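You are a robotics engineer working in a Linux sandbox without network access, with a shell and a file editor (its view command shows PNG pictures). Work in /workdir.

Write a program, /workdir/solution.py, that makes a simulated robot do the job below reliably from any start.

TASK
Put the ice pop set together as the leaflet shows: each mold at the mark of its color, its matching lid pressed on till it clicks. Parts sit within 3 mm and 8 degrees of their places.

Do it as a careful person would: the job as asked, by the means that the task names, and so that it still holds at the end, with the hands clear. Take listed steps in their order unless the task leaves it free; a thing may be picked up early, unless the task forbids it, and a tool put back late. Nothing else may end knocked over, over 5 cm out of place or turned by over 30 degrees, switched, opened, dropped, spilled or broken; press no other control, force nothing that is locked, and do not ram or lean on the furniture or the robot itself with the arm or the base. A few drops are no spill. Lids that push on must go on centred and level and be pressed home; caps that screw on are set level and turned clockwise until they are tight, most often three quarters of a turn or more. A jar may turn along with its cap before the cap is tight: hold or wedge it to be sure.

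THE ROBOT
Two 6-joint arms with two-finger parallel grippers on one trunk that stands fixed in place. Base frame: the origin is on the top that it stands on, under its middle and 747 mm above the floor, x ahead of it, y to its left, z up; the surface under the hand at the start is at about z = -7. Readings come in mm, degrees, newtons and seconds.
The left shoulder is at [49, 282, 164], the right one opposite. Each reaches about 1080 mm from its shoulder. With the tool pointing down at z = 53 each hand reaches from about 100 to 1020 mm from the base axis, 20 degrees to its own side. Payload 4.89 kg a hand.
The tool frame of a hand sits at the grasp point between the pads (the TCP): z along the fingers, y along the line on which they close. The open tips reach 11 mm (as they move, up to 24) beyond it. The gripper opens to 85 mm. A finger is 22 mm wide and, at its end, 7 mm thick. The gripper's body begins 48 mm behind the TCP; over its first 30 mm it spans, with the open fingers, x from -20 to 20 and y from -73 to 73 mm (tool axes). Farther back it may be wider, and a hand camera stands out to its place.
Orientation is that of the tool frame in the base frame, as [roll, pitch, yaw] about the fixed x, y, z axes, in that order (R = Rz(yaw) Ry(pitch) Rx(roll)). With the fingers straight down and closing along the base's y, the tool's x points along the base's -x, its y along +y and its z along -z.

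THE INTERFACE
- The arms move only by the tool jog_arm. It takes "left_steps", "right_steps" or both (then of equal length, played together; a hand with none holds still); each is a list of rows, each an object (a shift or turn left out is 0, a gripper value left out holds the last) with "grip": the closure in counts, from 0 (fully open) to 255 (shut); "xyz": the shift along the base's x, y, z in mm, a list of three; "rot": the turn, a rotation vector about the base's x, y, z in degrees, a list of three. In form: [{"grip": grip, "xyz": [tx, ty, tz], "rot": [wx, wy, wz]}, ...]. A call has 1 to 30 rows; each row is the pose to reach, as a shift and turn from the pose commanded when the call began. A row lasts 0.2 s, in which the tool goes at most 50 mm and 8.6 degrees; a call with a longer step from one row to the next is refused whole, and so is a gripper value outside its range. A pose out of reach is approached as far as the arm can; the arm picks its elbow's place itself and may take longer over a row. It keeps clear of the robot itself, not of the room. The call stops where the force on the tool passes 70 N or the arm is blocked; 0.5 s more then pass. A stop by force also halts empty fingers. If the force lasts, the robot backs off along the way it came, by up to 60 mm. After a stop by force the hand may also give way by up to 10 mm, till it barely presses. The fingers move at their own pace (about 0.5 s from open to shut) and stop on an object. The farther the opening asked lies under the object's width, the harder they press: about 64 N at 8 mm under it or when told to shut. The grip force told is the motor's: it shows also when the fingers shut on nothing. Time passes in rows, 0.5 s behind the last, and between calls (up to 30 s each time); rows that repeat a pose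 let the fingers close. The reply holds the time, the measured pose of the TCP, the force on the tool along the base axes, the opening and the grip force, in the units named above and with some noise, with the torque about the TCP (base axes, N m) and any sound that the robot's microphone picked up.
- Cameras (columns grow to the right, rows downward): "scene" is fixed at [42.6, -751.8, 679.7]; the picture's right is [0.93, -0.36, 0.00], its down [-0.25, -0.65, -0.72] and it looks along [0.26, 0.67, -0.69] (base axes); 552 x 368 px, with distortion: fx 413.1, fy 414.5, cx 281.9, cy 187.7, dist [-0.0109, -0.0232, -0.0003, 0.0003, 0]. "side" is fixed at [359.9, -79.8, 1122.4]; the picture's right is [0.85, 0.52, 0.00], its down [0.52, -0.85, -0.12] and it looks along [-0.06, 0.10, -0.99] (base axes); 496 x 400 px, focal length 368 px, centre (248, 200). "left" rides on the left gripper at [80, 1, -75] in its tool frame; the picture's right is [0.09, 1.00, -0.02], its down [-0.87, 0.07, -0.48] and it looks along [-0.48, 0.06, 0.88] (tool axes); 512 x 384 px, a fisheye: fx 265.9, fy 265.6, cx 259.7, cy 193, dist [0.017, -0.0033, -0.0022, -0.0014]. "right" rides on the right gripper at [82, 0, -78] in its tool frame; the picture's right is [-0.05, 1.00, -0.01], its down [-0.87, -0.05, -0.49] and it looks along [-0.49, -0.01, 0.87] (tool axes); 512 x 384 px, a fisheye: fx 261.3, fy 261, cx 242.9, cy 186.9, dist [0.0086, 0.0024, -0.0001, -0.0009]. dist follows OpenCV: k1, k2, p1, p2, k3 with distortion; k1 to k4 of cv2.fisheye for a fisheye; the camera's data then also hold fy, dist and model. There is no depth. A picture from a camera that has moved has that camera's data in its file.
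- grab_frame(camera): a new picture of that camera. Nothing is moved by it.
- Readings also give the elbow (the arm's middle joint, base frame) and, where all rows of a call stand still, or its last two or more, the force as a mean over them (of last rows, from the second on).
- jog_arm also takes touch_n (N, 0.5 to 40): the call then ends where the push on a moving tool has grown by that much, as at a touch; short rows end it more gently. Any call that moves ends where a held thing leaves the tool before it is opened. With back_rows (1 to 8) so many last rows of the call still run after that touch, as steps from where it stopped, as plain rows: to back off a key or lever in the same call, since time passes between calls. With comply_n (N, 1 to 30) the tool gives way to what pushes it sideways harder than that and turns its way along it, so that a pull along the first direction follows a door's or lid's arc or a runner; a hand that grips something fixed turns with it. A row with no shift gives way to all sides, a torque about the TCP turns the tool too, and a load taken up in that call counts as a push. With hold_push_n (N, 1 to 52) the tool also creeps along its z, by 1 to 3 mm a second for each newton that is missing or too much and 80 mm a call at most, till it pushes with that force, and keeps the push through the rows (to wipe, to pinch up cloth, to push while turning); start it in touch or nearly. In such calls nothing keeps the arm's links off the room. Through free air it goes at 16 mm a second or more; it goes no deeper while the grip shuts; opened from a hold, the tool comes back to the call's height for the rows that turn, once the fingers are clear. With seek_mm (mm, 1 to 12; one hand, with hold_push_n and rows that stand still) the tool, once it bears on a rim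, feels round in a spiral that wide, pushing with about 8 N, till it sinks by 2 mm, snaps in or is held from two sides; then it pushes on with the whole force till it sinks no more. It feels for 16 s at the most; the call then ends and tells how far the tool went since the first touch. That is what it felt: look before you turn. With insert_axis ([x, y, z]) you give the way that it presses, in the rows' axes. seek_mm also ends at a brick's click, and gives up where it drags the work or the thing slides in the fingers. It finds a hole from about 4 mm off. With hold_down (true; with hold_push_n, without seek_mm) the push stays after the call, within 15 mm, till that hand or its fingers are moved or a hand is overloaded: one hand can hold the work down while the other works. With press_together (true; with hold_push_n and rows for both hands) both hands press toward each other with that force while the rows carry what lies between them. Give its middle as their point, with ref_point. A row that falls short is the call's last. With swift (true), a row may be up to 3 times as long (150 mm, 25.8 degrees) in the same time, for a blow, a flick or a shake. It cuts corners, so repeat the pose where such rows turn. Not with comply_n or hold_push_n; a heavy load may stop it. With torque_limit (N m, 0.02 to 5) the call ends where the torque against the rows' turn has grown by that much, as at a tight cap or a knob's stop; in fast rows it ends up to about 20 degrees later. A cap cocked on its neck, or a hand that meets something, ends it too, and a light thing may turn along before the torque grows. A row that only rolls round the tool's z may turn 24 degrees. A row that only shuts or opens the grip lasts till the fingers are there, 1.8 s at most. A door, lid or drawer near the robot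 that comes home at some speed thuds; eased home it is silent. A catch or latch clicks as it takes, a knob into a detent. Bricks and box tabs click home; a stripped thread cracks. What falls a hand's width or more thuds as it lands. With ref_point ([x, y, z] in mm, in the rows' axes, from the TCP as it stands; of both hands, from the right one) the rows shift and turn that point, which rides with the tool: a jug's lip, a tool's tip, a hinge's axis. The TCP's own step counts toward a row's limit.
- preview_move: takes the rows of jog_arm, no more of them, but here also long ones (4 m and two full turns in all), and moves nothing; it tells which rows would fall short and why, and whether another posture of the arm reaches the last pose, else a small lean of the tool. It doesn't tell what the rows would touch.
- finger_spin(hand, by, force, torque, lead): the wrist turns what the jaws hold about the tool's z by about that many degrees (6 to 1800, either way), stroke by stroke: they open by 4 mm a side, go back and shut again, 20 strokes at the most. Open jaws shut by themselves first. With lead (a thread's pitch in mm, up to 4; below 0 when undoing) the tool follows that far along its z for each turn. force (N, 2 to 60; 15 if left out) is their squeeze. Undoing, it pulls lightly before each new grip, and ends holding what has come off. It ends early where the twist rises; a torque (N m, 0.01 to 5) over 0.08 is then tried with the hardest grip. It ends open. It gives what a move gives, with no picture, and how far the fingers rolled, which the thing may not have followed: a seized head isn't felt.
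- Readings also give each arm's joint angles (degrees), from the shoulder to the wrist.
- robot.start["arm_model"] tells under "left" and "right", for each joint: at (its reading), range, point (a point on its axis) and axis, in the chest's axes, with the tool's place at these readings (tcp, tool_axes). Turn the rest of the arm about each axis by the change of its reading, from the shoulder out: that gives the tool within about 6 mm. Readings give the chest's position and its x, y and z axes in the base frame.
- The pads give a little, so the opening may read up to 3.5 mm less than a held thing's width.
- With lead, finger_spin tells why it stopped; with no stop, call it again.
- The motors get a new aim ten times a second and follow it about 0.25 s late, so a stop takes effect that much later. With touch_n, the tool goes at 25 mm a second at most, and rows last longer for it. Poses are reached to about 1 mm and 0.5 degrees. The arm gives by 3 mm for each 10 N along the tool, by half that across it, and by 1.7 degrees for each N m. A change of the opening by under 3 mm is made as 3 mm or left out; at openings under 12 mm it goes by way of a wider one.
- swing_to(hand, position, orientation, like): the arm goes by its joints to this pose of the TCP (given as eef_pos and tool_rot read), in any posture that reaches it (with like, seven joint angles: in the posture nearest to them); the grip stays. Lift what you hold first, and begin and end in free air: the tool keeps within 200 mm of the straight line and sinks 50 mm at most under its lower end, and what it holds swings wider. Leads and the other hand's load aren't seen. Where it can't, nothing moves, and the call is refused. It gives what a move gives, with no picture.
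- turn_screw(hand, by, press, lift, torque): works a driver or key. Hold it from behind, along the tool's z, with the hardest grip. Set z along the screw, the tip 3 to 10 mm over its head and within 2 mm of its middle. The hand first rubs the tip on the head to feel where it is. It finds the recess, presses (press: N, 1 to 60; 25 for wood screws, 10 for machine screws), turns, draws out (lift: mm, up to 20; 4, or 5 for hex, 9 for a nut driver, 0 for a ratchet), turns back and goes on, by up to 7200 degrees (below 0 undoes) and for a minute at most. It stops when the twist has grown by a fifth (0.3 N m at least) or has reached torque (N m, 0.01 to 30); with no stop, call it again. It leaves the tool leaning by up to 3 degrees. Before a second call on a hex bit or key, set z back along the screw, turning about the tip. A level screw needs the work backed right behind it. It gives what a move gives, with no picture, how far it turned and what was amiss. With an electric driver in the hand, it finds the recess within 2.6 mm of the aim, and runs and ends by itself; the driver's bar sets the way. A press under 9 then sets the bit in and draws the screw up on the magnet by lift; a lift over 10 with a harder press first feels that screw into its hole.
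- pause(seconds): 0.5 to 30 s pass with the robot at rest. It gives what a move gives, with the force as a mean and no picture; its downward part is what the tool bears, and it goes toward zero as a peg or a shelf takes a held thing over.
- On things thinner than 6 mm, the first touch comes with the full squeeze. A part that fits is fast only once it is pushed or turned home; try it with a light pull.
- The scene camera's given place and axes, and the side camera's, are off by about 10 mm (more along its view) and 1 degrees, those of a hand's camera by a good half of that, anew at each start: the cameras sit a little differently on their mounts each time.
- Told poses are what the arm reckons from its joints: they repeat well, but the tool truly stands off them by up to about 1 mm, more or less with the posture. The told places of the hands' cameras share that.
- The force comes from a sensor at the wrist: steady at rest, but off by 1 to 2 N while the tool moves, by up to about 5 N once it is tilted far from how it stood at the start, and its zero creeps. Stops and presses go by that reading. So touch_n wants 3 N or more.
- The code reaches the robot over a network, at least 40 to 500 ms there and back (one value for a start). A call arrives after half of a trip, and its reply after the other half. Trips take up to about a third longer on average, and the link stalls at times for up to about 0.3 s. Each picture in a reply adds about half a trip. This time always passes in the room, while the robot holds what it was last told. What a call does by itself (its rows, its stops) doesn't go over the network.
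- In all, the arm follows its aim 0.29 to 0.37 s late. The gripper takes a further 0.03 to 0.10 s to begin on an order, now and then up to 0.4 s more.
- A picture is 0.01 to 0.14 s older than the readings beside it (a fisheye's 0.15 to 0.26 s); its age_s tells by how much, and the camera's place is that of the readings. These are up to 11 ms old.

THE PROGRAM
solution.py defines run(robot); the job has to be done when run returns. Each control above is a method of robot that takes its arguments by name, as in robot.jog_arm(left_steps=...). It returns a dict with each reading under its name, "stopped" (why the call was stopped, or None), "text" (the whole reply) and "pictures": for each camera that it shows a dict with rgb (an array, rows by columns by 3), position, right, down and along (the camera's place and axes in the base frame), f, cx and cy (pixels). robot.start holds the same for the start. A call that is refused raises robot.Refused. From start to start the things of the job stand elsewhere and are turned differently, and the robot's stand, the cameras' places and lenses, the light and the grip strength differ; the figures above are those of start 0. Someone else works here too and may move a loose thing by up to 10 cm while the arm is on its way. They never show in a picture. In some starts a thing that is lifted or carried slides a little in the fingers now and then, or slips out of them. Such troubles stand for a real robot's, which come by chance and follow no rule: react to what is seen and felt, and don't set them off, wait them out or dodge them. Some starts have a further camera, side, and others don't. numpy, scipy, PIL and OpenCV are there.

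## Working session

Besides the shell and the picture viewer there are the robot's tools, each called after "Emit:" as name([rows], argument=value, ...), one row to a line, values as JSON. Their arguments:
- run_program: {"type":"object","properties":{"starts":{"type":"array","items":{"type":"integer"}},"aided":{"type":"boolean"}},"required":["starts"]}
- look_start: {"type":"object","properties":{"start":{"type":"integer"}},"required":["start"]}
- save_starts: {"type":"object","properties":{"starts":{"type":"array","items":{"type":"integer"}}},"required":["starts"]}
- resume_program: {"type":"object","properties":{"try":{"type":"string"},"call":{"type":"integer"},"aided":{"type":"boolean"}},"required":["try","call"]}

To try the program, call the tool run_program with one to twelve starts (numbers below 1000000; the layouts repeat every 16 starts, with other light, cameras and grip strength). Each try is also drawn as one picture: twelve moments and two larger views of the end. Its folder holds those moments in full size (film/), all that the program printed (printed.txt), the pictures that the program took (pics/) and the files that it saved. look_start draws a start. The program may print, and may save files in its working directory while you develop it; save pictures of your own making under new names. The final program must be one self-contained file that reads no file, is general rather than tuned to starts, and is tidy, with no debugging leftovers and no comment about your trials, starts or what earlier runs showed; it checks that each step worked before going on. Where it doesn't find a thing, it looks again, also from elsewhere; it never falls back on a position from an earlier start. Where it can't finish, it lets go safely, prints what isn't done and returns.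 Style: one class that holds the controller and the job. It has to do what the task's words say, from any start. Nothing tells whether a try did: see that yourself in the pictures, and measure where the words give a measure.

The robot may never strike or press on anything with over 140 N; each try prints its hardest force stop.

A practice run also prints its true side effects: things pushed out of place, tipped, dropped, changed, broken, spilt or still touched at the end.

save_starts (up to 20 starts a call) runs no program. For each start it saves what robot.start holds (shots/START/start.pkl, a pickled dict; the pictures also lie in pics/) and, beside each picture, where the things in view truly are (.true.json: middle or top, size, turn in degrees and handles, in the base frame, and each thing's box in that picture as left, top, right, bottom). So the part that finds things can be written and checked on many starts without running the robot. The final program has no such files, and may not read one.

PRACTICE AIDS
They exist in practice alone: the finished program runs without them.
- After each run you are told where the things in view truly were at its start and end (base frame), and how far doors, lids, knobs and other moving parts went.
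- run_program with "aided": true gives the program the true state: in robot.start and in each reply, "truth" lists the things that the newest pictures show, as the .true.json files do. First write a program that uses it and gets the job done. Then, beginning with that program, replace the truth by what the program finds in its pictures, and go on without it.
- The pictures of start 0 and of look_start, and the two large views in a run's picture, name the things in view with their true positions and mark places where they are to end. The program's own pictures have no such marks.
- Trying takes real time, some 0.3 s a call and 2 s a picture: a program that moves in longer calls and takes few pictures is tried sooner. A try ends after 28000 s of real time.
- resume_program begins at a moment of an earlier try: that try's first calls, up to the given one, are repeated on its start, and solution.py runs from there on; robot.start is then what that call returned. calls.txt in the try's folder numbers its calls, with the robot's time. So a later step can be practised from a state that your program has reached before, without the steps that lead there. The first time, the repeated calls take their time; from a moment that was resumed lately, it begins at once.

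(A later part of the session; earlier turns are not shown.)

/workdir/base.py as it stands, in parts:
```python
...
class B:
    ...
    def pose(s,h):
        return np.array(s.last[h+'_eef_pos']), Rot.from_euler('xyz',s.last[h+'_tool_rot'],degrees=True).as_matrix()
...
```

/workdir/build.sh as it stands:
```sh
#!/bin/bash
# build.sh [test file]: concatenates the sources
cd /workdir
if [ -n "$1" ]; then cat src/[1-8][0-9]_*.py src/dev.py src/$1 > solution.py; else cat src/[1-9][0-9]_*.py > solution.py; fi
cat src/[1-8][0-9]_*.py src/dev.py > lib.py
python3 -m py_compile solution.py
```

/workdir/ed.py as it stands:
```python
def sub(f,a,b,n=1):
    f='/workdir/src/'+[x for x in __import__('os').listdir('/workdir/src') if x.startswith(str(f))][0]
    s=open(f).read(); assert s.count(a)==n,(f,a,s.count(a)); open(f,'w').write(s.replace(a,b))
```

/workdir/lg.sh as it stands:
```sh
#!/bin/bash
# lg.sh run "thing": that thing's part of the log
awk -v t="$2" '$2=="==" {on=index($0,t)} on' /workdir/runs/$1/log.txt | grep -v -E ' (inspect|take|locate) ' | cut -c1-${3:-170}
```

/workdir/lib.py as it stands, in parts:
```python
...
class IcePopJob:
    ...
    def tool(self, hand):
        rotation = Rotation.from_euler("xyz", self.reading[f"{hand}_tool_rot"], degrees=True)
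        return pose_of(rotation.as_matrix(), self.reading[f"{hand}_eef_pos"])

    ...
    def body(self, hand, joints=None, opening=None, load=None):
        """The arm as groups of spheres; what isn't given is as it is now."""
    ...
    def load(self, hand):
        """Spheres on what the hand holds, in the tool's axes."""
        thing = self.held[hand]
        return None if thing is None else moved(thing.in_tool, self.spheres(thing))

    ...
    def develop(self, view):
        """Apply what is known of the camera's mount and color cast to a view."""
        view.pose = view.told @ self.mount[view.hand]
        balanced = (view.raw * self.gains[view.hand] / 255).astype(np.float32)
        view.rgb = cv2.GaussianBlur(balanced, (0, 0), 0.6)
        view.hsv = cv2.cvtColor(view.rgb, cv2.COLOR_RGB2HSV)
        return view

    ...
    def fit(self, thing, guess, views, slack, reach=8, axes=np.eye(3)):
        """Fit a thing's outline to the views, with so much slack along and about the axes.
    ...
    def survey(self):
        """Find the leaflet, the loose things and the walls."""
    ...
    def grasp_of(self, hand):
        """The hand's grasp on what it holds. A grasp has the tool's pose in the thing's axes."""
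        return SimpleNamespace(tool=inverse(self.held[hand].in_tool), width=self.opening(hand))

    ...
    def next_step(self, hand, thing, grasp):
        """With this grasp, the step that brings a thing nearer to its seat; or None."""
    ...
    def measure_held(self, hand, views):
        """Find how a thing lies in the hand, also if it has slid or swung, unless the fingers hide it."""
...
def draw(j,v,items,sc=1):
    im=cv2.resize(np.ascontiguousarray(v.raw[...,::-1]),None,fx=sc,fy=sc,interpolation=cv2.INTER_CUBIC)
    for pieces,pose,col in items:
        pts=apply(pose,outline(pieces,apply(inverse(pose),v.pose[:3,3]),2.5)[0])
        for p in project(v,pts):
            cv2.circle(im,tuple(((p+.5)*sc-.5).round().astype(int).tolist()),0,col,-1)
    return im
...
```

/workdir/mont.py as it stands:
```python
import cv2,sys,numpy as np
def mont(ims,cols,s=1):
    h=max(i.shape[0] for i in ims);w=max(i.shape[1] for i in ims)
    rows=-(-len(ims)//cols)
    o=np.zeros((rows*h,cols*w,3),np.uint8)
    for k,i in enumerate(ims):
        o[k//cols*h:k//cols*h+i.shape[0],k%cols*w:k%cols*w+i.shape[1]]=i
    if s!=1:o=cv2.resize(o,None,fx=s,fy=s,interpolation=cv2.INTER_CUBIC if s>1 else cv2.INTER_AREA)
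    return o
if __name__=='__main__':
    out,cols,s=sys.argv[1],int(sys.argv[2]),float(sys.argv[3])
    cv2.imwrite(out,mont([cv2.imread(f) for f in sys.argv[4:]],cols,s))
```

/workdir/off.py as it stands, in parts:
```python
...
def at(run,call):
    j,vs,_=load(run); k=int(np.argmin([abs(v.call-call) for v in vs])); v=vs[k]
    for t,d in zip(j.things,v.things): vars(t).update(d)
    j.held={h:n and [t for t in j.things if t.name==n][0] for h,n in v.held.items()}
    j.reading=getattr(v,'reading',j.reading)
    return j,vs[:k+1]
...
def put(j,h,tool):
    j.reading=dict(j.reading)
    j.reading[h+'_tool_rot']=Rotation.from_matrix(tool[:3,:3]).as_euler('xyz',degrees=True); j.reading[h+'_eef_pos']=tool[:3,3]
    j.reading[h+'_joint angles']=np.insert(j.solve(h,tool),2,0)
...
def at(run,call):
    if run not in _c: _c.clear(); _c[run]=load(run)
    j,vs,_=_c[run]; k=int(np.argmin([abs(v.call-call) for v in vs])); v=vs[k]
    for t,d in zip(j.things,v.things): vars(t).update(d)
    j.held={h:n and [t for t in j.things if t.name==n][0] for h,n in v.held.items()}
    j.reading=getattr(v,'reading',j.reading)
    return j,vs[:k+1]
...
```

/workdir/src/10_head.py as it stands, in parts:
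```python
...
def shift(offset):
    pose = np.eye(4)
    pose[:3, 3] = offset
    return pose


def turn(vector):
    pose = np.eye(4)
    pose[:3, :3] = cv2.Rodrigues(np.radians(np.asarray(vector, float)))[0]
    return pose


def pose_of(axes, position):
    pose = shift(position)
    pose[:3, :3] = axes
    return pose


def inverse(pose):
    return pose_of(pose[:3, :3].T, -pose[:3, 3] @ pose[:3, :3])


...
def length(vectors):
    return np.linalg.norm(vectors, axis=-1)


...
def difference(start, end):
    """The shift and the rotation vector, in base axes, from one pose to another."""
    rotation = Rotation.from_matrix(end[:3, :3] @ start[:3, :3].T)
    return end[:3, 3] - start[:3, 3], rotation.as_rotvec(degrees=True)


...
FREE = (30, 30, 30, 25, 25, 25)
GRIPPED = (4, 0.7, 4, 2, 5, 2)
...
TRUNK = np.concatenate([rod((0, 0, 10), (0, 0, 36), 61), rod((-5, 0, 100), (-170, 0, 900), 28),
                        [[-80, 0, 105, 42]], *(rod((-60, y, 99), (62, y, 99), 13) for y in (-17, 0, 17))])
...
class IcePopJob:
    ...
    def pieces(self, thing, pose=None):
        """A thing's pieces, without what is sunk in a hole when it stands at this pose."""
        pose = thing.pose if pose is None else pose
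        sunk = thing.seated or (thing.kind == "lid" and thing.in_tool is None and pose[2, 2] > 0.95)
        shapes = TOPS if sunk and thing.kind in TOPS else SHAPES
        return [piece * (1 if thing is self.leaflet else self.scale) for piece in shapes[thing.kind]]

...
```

View /workdir/runs/029_start2002/film.png

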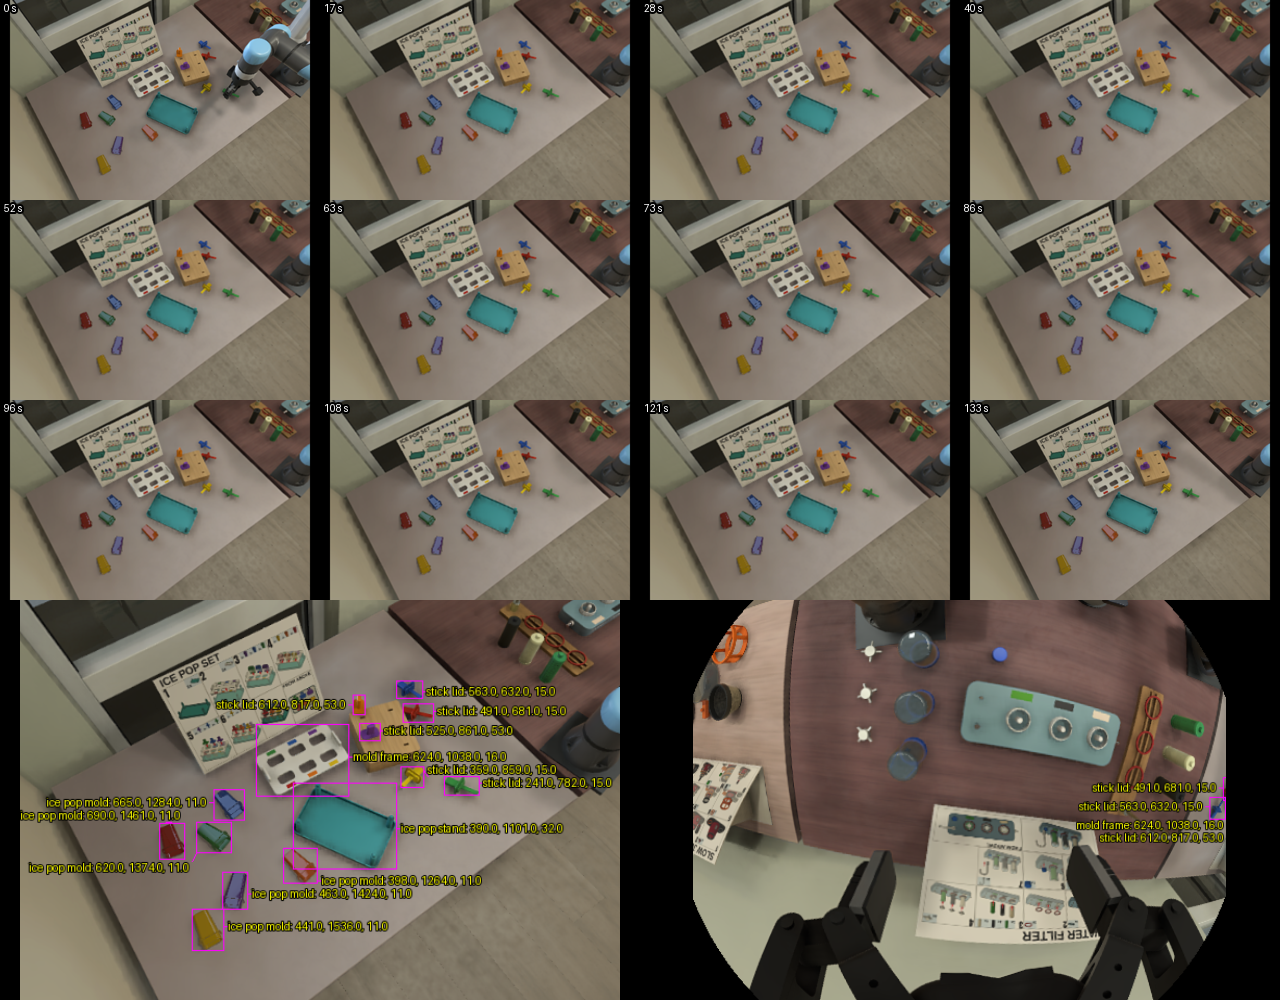

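```bash
cd /workdir && ls runs | tail -5; ls runs/029_start2002; cat runs/029_start2002/log.txt | head -20; for r in 028 029; do cat runs/${r}_start2002/pics/000_scene.json | head -c 600; echo; done; ls shots; python3 - <<'E'
import json,glob
for s in sorted(glob.glob('shots/*'),key=lambda p:int(p.split('/')[1])):
    n=int(s.split('/')[1])
    seen={}
    for f in glob.glob(s+'/**/*.true.json',recursive=True):
        d=json.load(open(f))
        L=d if isinstance(d,list) else d.get('things',[])
        for t in L: seen.setdefault(t['name'],t.get('centre') or t.get('middle'))
    print(n,n%16,seen.get('ice pop stand'),[k for k in seen if k not in('ice pop stand','mold frame','ice pop mold','stick lid','ice pop set leaflet','drying block')][:3])
E
```

```text
028_start2005
028_start2006
028_start2007
029_start2001
029_start2002
calls.txt
film
film.png
log.txt
pics
printed.txt
solution.py
survey.pkl
87 cpu 3.494904209
{"position": [-182.2, -575.3, 821.3], "right": [0.6072, -0.7946, 0.0], "down": [-0.5942, -0.4541, -0.6639], "along": [0.5275, 0.4031, -0.7478], "f": 489.5, "cx": 277.9, "cy": 180.1, "fy": 490.6, "dist": [0.0553, -0.0082, 0.0011, -0.0007, 0], "model": "radial", "age_s": 0.085}
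{"position": [103.8, 1462.3, 1194.7], "right": [-0.6892, -0.7246, 0.0], "down": [-0.6556, 0.6235, -0.426], "along": [0.3087, -0.2936, -0.9047], "f": 431.8, "cx": 277.9, "cy": 180.1, "fy": 432.8, "dist": [0.0553, -0.0082, 0.0011, -0.0007, 0], "model": "radial", "age_s": 0.087}
0
1
10
1002
11
12
123456
13
14
15
16
1602
1613
1614
1618
1629
1630
1634
1645
1646
1650
1661
1666
1677
1693
1709
1725
1741
1757
1773
1789
18
2
3
30
34
4
4242
46
5
50014
6
7
777
8
9
99999
0 0 [286.0, -5.0, 29.0] []
1 1 [230.0, -51.0, 29.0] []
2 2 [205.0, 33.0, 32.0] []
3 3 [253.0, -18.0, 31.0] []
4 4 [235.0, 27.0, 31.0] []
5 5 [310.0, 87.0, 37.0] []
6 6 [231.0, 14.0, 35.0] []
7 7 [231.0, -71.0, 24.0] []
8 8 [289.0, 29.0, 25.0] []
9 9 [218.0, 31.0, 34.0] []
10 10 [269.0, -60.0, 24.0] []
11 11 [204.0, -20.0, 32.0] []
12 12 [231.0, 102.0, 27.0] []
13 13 [233.0, -58.0, 33.0] []
14 14 [194.0, -8.0, 34.0] []
15 15 [254.0, 4.0, 32.0] []
16 0 [286.0, -5.0, 29.0] []
18 2 [205.0, 33.0, 32.0] []
30 14 [194.0, -8.0, 34.0] []
34 2 [205.0, 33.0, 32.0] []
46 14 [194.0, -8.0, 34.0] []
777 9 [218.0, 31.0, 34.0] []
1002 10 [269.0, -60.0, 24.0] []
1602 2 [205.0, 33.0, 32.0] []
1613 13 [233.0, -58.0, 33.0] []
1614 14 [194.0, -8.0, 34.0] []
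1618 2 [205.0, 33.0, 32.0] []
1629 13 [233.0, -58.0, 33.0] []
1630 14 [194.0, -8.0, 34.0] []
1634 2 [205.0, 33.0, 32.0] []
1645 13 [233.0, -58.0, 33.0] []
1646 14 [194.0, -8.0, 34.0] []
1650 2 [205.0, 33.0, 32.0] []
1661 13 [233.0, -58.0, 33.0] []
1666 2 [205.0, 33.0, 32.0] []
1677 13 [233.0, -58.0, 33.0] []
1693 13 [233.0, -58.0, 33.0] []
1709 13 [233.0, -58.0, 33.0] []
1725 13 [233.0, -58.0, 33.0] []
1741 13 [233.0, -58.0, 33.0] []
1757 13 [233.0, -58.0, 33.0] []
1773 13 [233.0, -58.0, 33.0] []
1789 13 [233.0, -58.0, 33.0] []
4242 2 [205.0, 33.0, 32.0] []
50014 14 [194.0, -8.0, 34.0] []
99999 15 [254.0, 4.0, 32.0] []
123456 0 [286.0, -5.0, 29.0] []
```

Emit:
save_starts(starts=[2002])

```text
shots/2002: start.pkl, pics/000_scene.true.json, pics/000_right.true.json, pics/000_left.true.json, pics/000_side.true.json
```

```bash
cd /workdir && grep -l "marks aren't found" runs/*/printed.txt; ls -d runs/*_start* | wc -l; ./lg.sh 029_start2001 "red lid" | cut -c1-150 | head -60; python3 - <<'E'
import pickle,numpy as np
for tag in('base','x','new'):
    R=pickle.load(open('/tmp/held_%s.res'%tag,'rb'))
    print(tag,[(k,st,int(sum(1-r[4] for r in R if r[2]==st and k in r[3] and r[6]<60)),int(sum((r[8]>4 or r[9]>5) for r in R if r[2]==st and k in r[3] and r[6]<60))) for k in('mold','lid') for st in('hand_over','after','set_in')])
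E
```

```text
runs/006_start14/printed.txt
runs/006_start7/printed.txt
runs/029_start2002/printed.txt
103
811 == red lid
819 pick red lid
823   fit pick red lid score 1.00 seen 0.83 moved 0.4 0.1 err 0.6 0.7
827   width 11.2 want 11.7 cost 5.3 55.7 [0.5, 0.7, 0.0]
828 hand_over right  
836   fit measure_held red lid score 0.07 seen 1.00 moved 1.6 0.1 err 16.1 33.6
836   fit measure_held red lid score 0.06 seen 1.00 moved 3.0 0.3 err 14.4 33.9
836   fit measure_held red lid score 0.13 seen 1.00 moved 3.0 3.5 err 5.8 37.2
836   fit measure_held red lid score 0.13 seen 1.00 moved 2.7 0.8 err 16.1 33.0
836   fit measure_held red lid score 0.16 seen 1.00 moved 1.6 2.1 err 20.0 31.6
836   fit measure_held red lid score 0.26 seen 0.97 moved 1.0 1.5 err 3.9 35.1
836   fit measure_held red lid score 0.12 seen 0.89 moved 2.8 1.2 err 15.8 34.9
836   fit measure_held red lid score 0.06 seen 1.00 moved 3.6 3.0 err 15.3 32.6
836   fit measure_held red lid score 0.10 seen 1.00 moved 3.3 2.4 err 14.3 33.3
836   fit measure_held red lid score 0.22 seen 0.99 moved 3.5 1.9 err 10.9 19.8
836   fit measure_held red lid score 0.04 seen 1.00 moved 0.6 1.6 err 24.3 47.3
836   fit measure_held red lid score 0.98 seen 0.82 moved 4.4 7.5 err 1.7 1.3
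836   fit hand_over red lid score 0.98 seen 0.82 moved 0.0 0.0 err 1.7 1.3
836 !! error in hand_over the red lid has slid in the right hand
836 hand_over right  
844   fit measure_held red lid score 0.97 seen 1.00 moved 1.5 1.2 err 0.9 1.3
844   fit hand_over red lid score 0.97 seen 1.00 moved 0.0 0.0 err 0.9 1.3
850   width 11.5 want 11.7 cost 0.0 55.6 [-1.4, 3.8, 0.2]
856   fit measure_held red lid score 0.96 seen 0.88 moved 0.8 0.4 err 0.9 1.2
856 set_in left 
864   fit sight_seat white frame score 1.00 seen 0.67 moved 0.4 0.6 err 0.6 0.8
864   fit sight_seat white frame score 1.00 seen 0.64 moved 0.7 0.2 err 0.6 0.4
864   fit sight_seat white frame score 1.00 seen 0.68 moved 0.7 0.1 err 0.5 0.4
864   fit measure_held red lid score 0.96 seen 0.63 moved 0.3 0.7 err 0.4 0.6
872   touch set_in {'step': 2, 'touch_n': 5} [ 0.1  0.  10.5]
872 finish left
873 !! snap None [1.0, 0.4, 14.9] [0.7, 1.1, 0.4]
873   push 15 None [305.1 -53.8 118.1] [1.0, 0.4, 14.9]
874   push None None [305.  -53.6 118.2] [1.9, -0.4, 7.7]
875   push None None [305.  -53.6 118.2] [0.4, 0.9, 3.2]
879 cpu 81.047691617
base [('mold', 'hand_over', 2, 12), ('mold', 'after', 0, 9), ('mold', 'set_in', 0, 1), ('lid', 'hand_over', 0, 1), ('lid', 'after', 0, 0), ('lid', 'set_in', 8, 17)]
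x [('mold', 'hand_over', 2, 12), ('mold', 'after', 0, 9), ('mold', 'set_in', 0, 1), ('lid', 'hand_over', 0, 1), ('lid', 'after', 0, 0), ('lid', 'set_in', 8, 17)]
new [('mold', 'hand_over', 1, 4), ('mold', 'after', 0, 2), ('mold', 'set_in', 0, 5), ('lid', 'hand_over', 0, 0), ('lid', 'after', 0, 0), ('lid', 'set_in', 5, 9)]
```

```bash
cd /workdir && python3 - <<'E'
import json,glob
for f in sorted(glob.glob('shots/2002/pics/*.true.json'))[:1]+['shots/2002/pics/000_scene.true.json']:
    d=json.load(open(f)); L=d if isinstance(d,list) else d.get('things',[])
    print(f,[(t['name'],t['centre']) for t in L if t['name'] in('ice pop stand','mold frame')])
# scene camera positions in every run: a far-left camera would betray the other scene
for r in sorted(glob.glob('runs/*_start*')):
    try: p=json.load(open(r+'/pics/000_scene.json'))['position']
    except Exception: continue
    if p[1]>1000: print(r,p)
E
cat runs/006_start14/printed.txt | tail -5; cat runs/006_start7/printed.txt | tail -5; grep -c . runs/006_start14/calls.txt; python3 -c "
import json
for r in ('006_start14','008_start14','006_start7','008_start7'): print(r,json.load(open('runs/'+r+'/pics/000_scene.json'))['position'])"
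```

```text
shots/2002/pics/000_left.true.json [('ice pop stand', [205.0, 33.0, 32.0]), ('mold frame', [448.0, -75.0, 16.0])]
shots/2002/pics/000_scene.true.json [('ice pop stand', [205.0, 33.0, 32.0]), ('mold frame', [448.0, -75.0, 16.0])]
runs/029_start2002 [103.8, 1462.3, 1194.7]
    self.read_marks(hand)
    ~~~~~~~~~~~~~~~^^^^^^
  File "solution.py", line 659, in read_marks
    raise RuntimeError("the frame's marks aren't found")
RuntimeError: the frame's marks aren't found
    self.read_marks(hand)
    ~~~~~~~~~~~~~~~^^^^^^
  File "solution.py", line 659, in read_marks
    raise RuntimeError("the frame's marks aren't found")
RuntimeError: the frame's marks aren't found
34
006_start14 [-271.7, -555.0, 899.6]
008_start14 [-271.7, -555.0, 899.6]
006_start7 [669.1, -549.1, 963.2]
008_start7 [669.1, -549.1, 963.2]
```

```bash
cd /workdir && ./lg.sh 029_start2001 "green lid" | cut -c1-120 | head -12; cat > /tmp/sw.py <<'E'
import sys; sys.path.insert(0,'/workdir')
from off import *
d=pickle.load(open('/workdir/runs/029_start2002/survey.pkl','rb')); print('shoulder in odd scene',d['state']['shoulder'])
run='029_start2001'
L=open(f'/workdir/runs/{run}/log.txt').read().split('== green lid')[1]
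call=int(re.search(r'(\d+)   fit measure_held',L).group(1))
j,vs=at(run,call); views=vs[-2:]
for v,n in zip(views,('716_right','718_left')):
    s=json.load(open(f'/workdir/runs/028_start2001/pics/{n}.json'))
    told=pose_of(Rotation.from_matrix(np.array([s['right'],s['down'],s['along']]).T).as_matrix(),s['position'])
    print(v.hand,difference(v.told,told))
    v.told=told; v.raw=cv2.imread(f'/workdir/runs/028_start2001/pics/{n}.png')[...,::-1]; j.develop(v)
t=j.held['right']; p0=t.pose.copy()
j.measure_held('right',views)
print(difference(p0,t.pose),length(difference(p0,t.pose)[1]),j.fit(t,t.pose,views,(.1,)*6,2).score)
st=j.next_step('right',t,j.grasp_of('right')); print(st and st.func.__name__)
cv2.imwrite('/workdir/v/a.png',np.hstack([draw(j,v,[(j.pieces(t),t.pose,(255,0,255)),(j.pieces(t),p0,(0,255,255))]) for v in views]))
E
cd /tmp && python3 /tmp/sw.py
```

```text
653 == green lid
662 pick green lid
667   fit pick green lid score 0.97 seen 0.84 moved 0.6 0.0 err 0.8 0.4
672   width 11.5 want 11.7 cost 5.2 55.6 [0.2, 1.1, 0.6]
673 hand_over right  
681   fit measure_held green lid score 0.99 seen 1.00 moved 0.7 0.6 err 0.3 0.5
681   fit hand_over green lid score 0.99 seen 1.00 moved 0.0 0.0 err 0.3 0.5
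687   width 11.5 want 11.7 cost 0.0 55.9 [-2.6, 2.6, 1.8]
693   fit measure_held green lid score 0.96 seen 0.56 moved 0.5 0.8 err 1.0 0.3
693 set_in left 
701   fit sight_seat white frame score 0.98 seen 0.71 moved 0.7 0.7 err 0.8 0.8
701   fit sight_seat white frame score 1.00 seen 0.81 moved 0.5 0.1 err 0.6 0.4
shoulder in odd scene {'left': array([ 60.1, 419.9, 164.1]), 'right': array([  60.1, -420.1,  164.1])}
right (array([ -0.3,   4.9, -51.2]), array([19.82,  0.11, -0.11]))
left (array([158.9, -38.6,  55.5]), array([  0.1 , 146.71, 103.28]))Traceback (most recent call last):
  File "/tmp/sw.py", line 14, in <module>
    j.measure_held('right',views)
    ~~~~~~~~~~~~~~^^^^^^^^^^^^^^^
  File "/workdir/lib.py", line 1333, in measure_held
    raise RuntimeError(f"the {thing.name} isn't seen in the {hand} hand")
RuntimeError: the green lid isn't seen in the right hand
```

```bash
cd /workdir && cat > /tmp/sw.py <<'E'
import sys; sys.path.insert(0,'/workdir')
from off import *
j,vs=at('029_start2001',681); views=vs[-2:]
for v,n in zip(views,('716_right','718_left')):
    s=json.load(open(f'/workdir/runs/028_start2001/pics/{n}.json'))
    told=pose_of(Rotation.from_matrix(np.array([s['right'],s['down'],s['along']]).T).as_matrix(),s['position'])
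    put(j,v.hand,told@inverse(v.told)@v.tool)
    v.told=told; v.raw=cv2.imread(f'/workdir/runs/028_start2001/pics/{n}.png')[...,::-1]; j.develop(v)
for v in views: v.robot=np.r_[j.body("left").whole, j.body("right").whole, TRUNK]
t=j.held['right']; t.pose=j.tool('right')@t.in_tool; p0=t.pose.copy()
try: j.measure_held('right',views)
except RuntimeError as e: print(e)
print(difference(p0,t.pose),length(difference(p0,t.pose)[1]),j.fit(t,t.pose,views,(.1,)*6,2).score)
st=j.next_step('right',t,j.grasp_of('right')); print(st and st.func.__name__)
cv2.imwrite('/workdir/v/a.png',np.hstack([draw(j,v,[(j.pieces(t),t.pose,(255,0,255)),(j.pieces(t),p0,(0,255,255))]) for v in views]))
E
cd /tmp && python3 /tmp/sw.py
```

```text
the green lid isn't seen in the right hand
(array([0., 0., 0.]), array([0., 0., 0.])) 0.0 0.11608481144833115
hand_over
```

View /workdir/v/a.png

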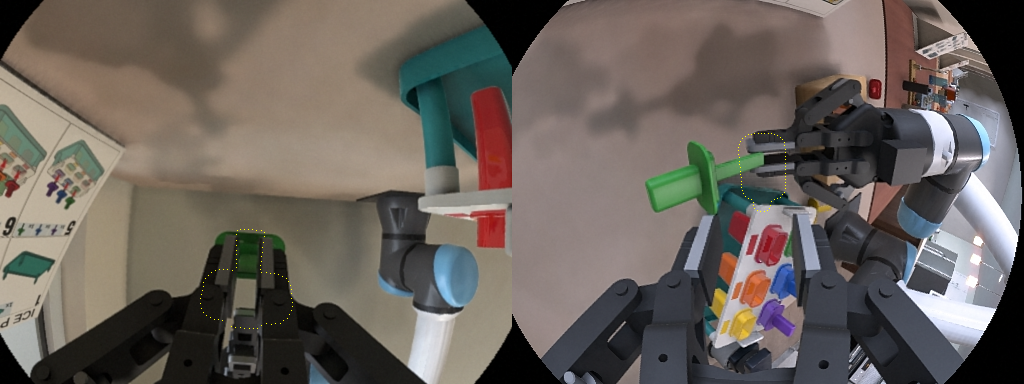

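```bash
cd /workdir && cat >> /tmp/sw.py <<'E'
tool=j.tool('right'); pads=tool@shift(14*Z); t.pose=p0
res=[]
for a in range(-120,121,10):
  for off in product((-10,0,10),(0,),(-10,0,10)):
    g=pads@shift(off)@turn(a*Y)@inverse(pads)@p0
    f=j.fit(t,g,views,GRIPPED,12,tool[:3,:3]); res.append((f.score*(f.seen>0.5),a,off,f))
res.sort(key=lambda r:-r[0])
for r in res[:5]: print(r[:3])
best=max((j.fit(t,j.fit(t,r[3].pose,views,FREE,24).pose,views,FREE,12) for r in res[:10]),key=lambda f:f.score)
print(best.score); print('expected in tool\n',inverse(tool)@p0,'\nfound in tool\n',inverse(tool)@best.pose)
print(difference(inverse(tool)@p0,inverse(tool)@best.pose))
cv2.imwrite('/workdir/v/a.png',np.hstack([draw(j,v,[(j.pieces(t),best.pose,(255,0,255)),(j.pieces(t),res[0][3].pose,(0,255,255))],2) for v in views]))
E
cd /tmp && python3 /tmp/sw.py
```

```text
the green lid isn't seen in the right hand
(array([0., 0., 0.]), array([0., 0., 0.])) 0.0 0.11608481144833115
hand_over
(np.float64(0.38647704334908817), 50, (-10, 0, 10))
(np.float64(0.3756157524842019), 60, (-10, 0, 10))
(np.float64(0.3476814038029591), 40, (-10, 0, 10))
(np.float64(0.33977922172494046), 50, (0, 0, 10))
(np.float64(0.31012664623311115), 40, (0, 0, 10))
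0.9637681159420289
expected in tool
 [[-0.   -0.22 -0.98 24.08]
 [ 1.   -0.   -0.    0.54]
 [-0.   -0.98  0.22  5.61]
 [ 0.    0.    0.    1.  ]] 
found in tool
 [[ 0.01 -0.88 -0.47 -9.25]
 [ 1.    0.01  0.   -0.3 ]
 [ 0.   -0.47  0.88 13.68]
 [ 0.    0.    0.    1.  ]]
(array([-33.33,  -0.84,   8.07]), array([ 0.54, 49.64, -0.76]))
```

View /workdir/v/a.png

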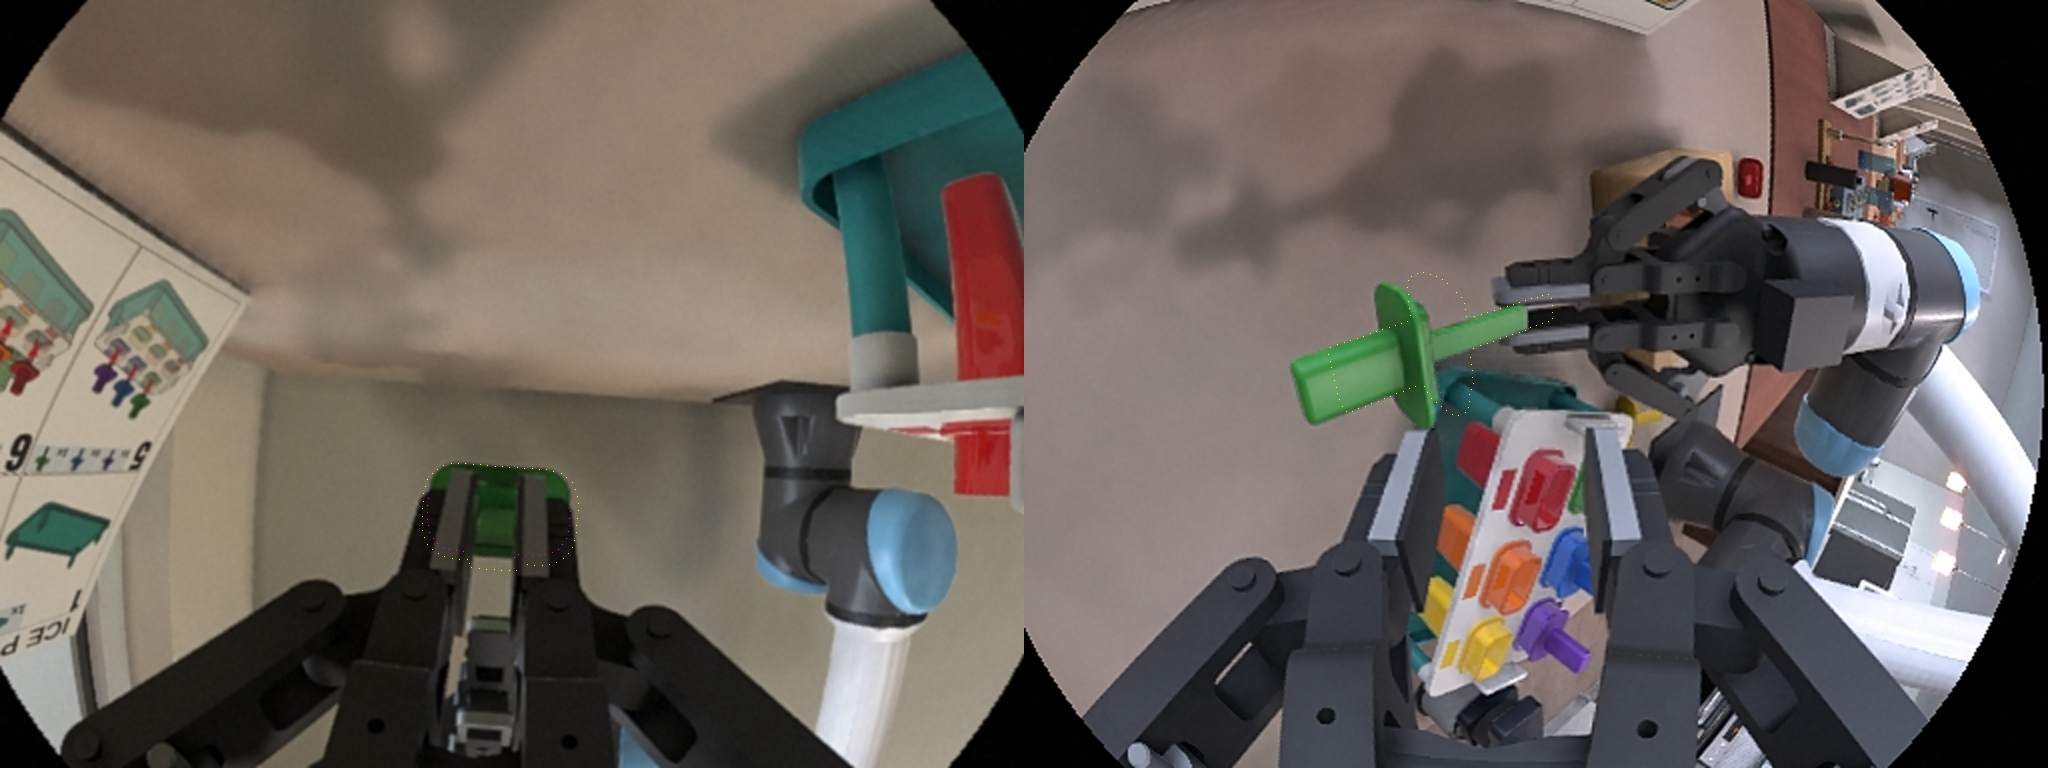

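```bash
cd /workdir && python3 - <<'E'
from ed import sub
sub(10,'''         + [turn(sign * angle * Y) for angle in (12, 25, 40, 55, 70, 85) for sign in (1, -1)])''','''         + [turn(sign * swing * Y) @ shift(-sign * slide * X)
            for slide, swing, sign in product((0, 13, 26), (12, 25, 40, 55, 70), (1, -1))])''')
E
./build.sh t_job.py; head -14 /tmp/sw.py > /tmp/sw1.py; (cd /tmp; python3 sw1.py); (time python3 held_test.py new2) 2>&1 | tail -12; python3 - <<'E'
import pickle,numpy as np
A=pickle.load(open('/tmp/held_new.res','rb'));B=pickle.load(open('/tmp/held_new2.res','rb'))
for a,b in zip(A,B):
    if a[2]!='pick' and (a[4]!=b[4] or abs(a[8]-b[8])>0.5): print(a[:4],a[4],np.round(a[5:],2),b[4],np.round(b[5:],2))
E
```

```text
(array([ 0.2 , 24.23, 22.43]), array([-48.21,   0.14,  -0.48])) 48.20990805666214 0.8625954198473282
None
mold pick 270 unseen 0 score 0.972 p5 0.90 bad before 3 bad after 6 mean [1.09 0.78]
mold hand_over 255 unseen 1 score 0.929 p5 0.80 bad before 27 bad after 4 mean [1.29 1.32]
mold after 250 unseen 0 score 0.887 p5 0.78 bad before 10 bad after 2 mean [1.18 1.07]
mold set_in 225 unseen 0 score 0.910 p5 0.78 bad before 15 bad after 5 mean [1.21 0.78]
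lid pick 231 unseen 0 score 0.926 p5 0.67 bad before 3 bad after 17 mean [1.92 0.88]
lid hand_over 164 unseen 0 score 0.924 p5 0.84 bad before 5 bad after 0 mean [1.02 0.45]
lid after 156 unseen 0 score 0.936 p5 0.86 bad before 0 bad after 0 mean [0.92 0.28]
lid set_in 225 unseen 5 score 0.892 p5 0.52 bad before 30 bad after 9 mean [1.39 0.87]

real	2m27.128s
user	4m47.085s
sys	0m1.997s
('013_start1', 167, 'after', 'purple mold') 1 [0.81 1.09 0.5  1.26 0.6 ] 1 [0.8  1.09 0.5  0.66 0.4 ]
('013_start6', 1137, 'set_in', 'red lid') 1 [ 0.48 11.65  0.8  12.82  0.8 ] 1 [ 0.56 11.65  0.8  17.31 21.4 ]
```

```bash
cd /workdir && ./build.sh && grep -c "truth\|pickle\|Dev" solution.py; diff solution_v1_8of8.py solution.py; cp solution.py solution_v2.py
```

```text
0
203c203,204
<          + [turn(angle * Y) for angle in (12, -12, 25, -25, 40, -40)])
---
>          + [turn(sign * swing * Y) @ shift(-sign * slide * X)
>             for slide, swing, sign in product((0, 13, 26), (12, 25, 40, 55, 70), (1, -1))])
1408c1409,1410
<         if self.approach_room(taker, tool, grasp.opening, self.body(giver), self.obstacles()) < 2:
---
>         room = self.approach_room(taker, tool, grasp.opening, self.body(giver), self.obstacles())
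>         if room < 2 or length(difference(pose, thing.pose)[1]) > 30:
```

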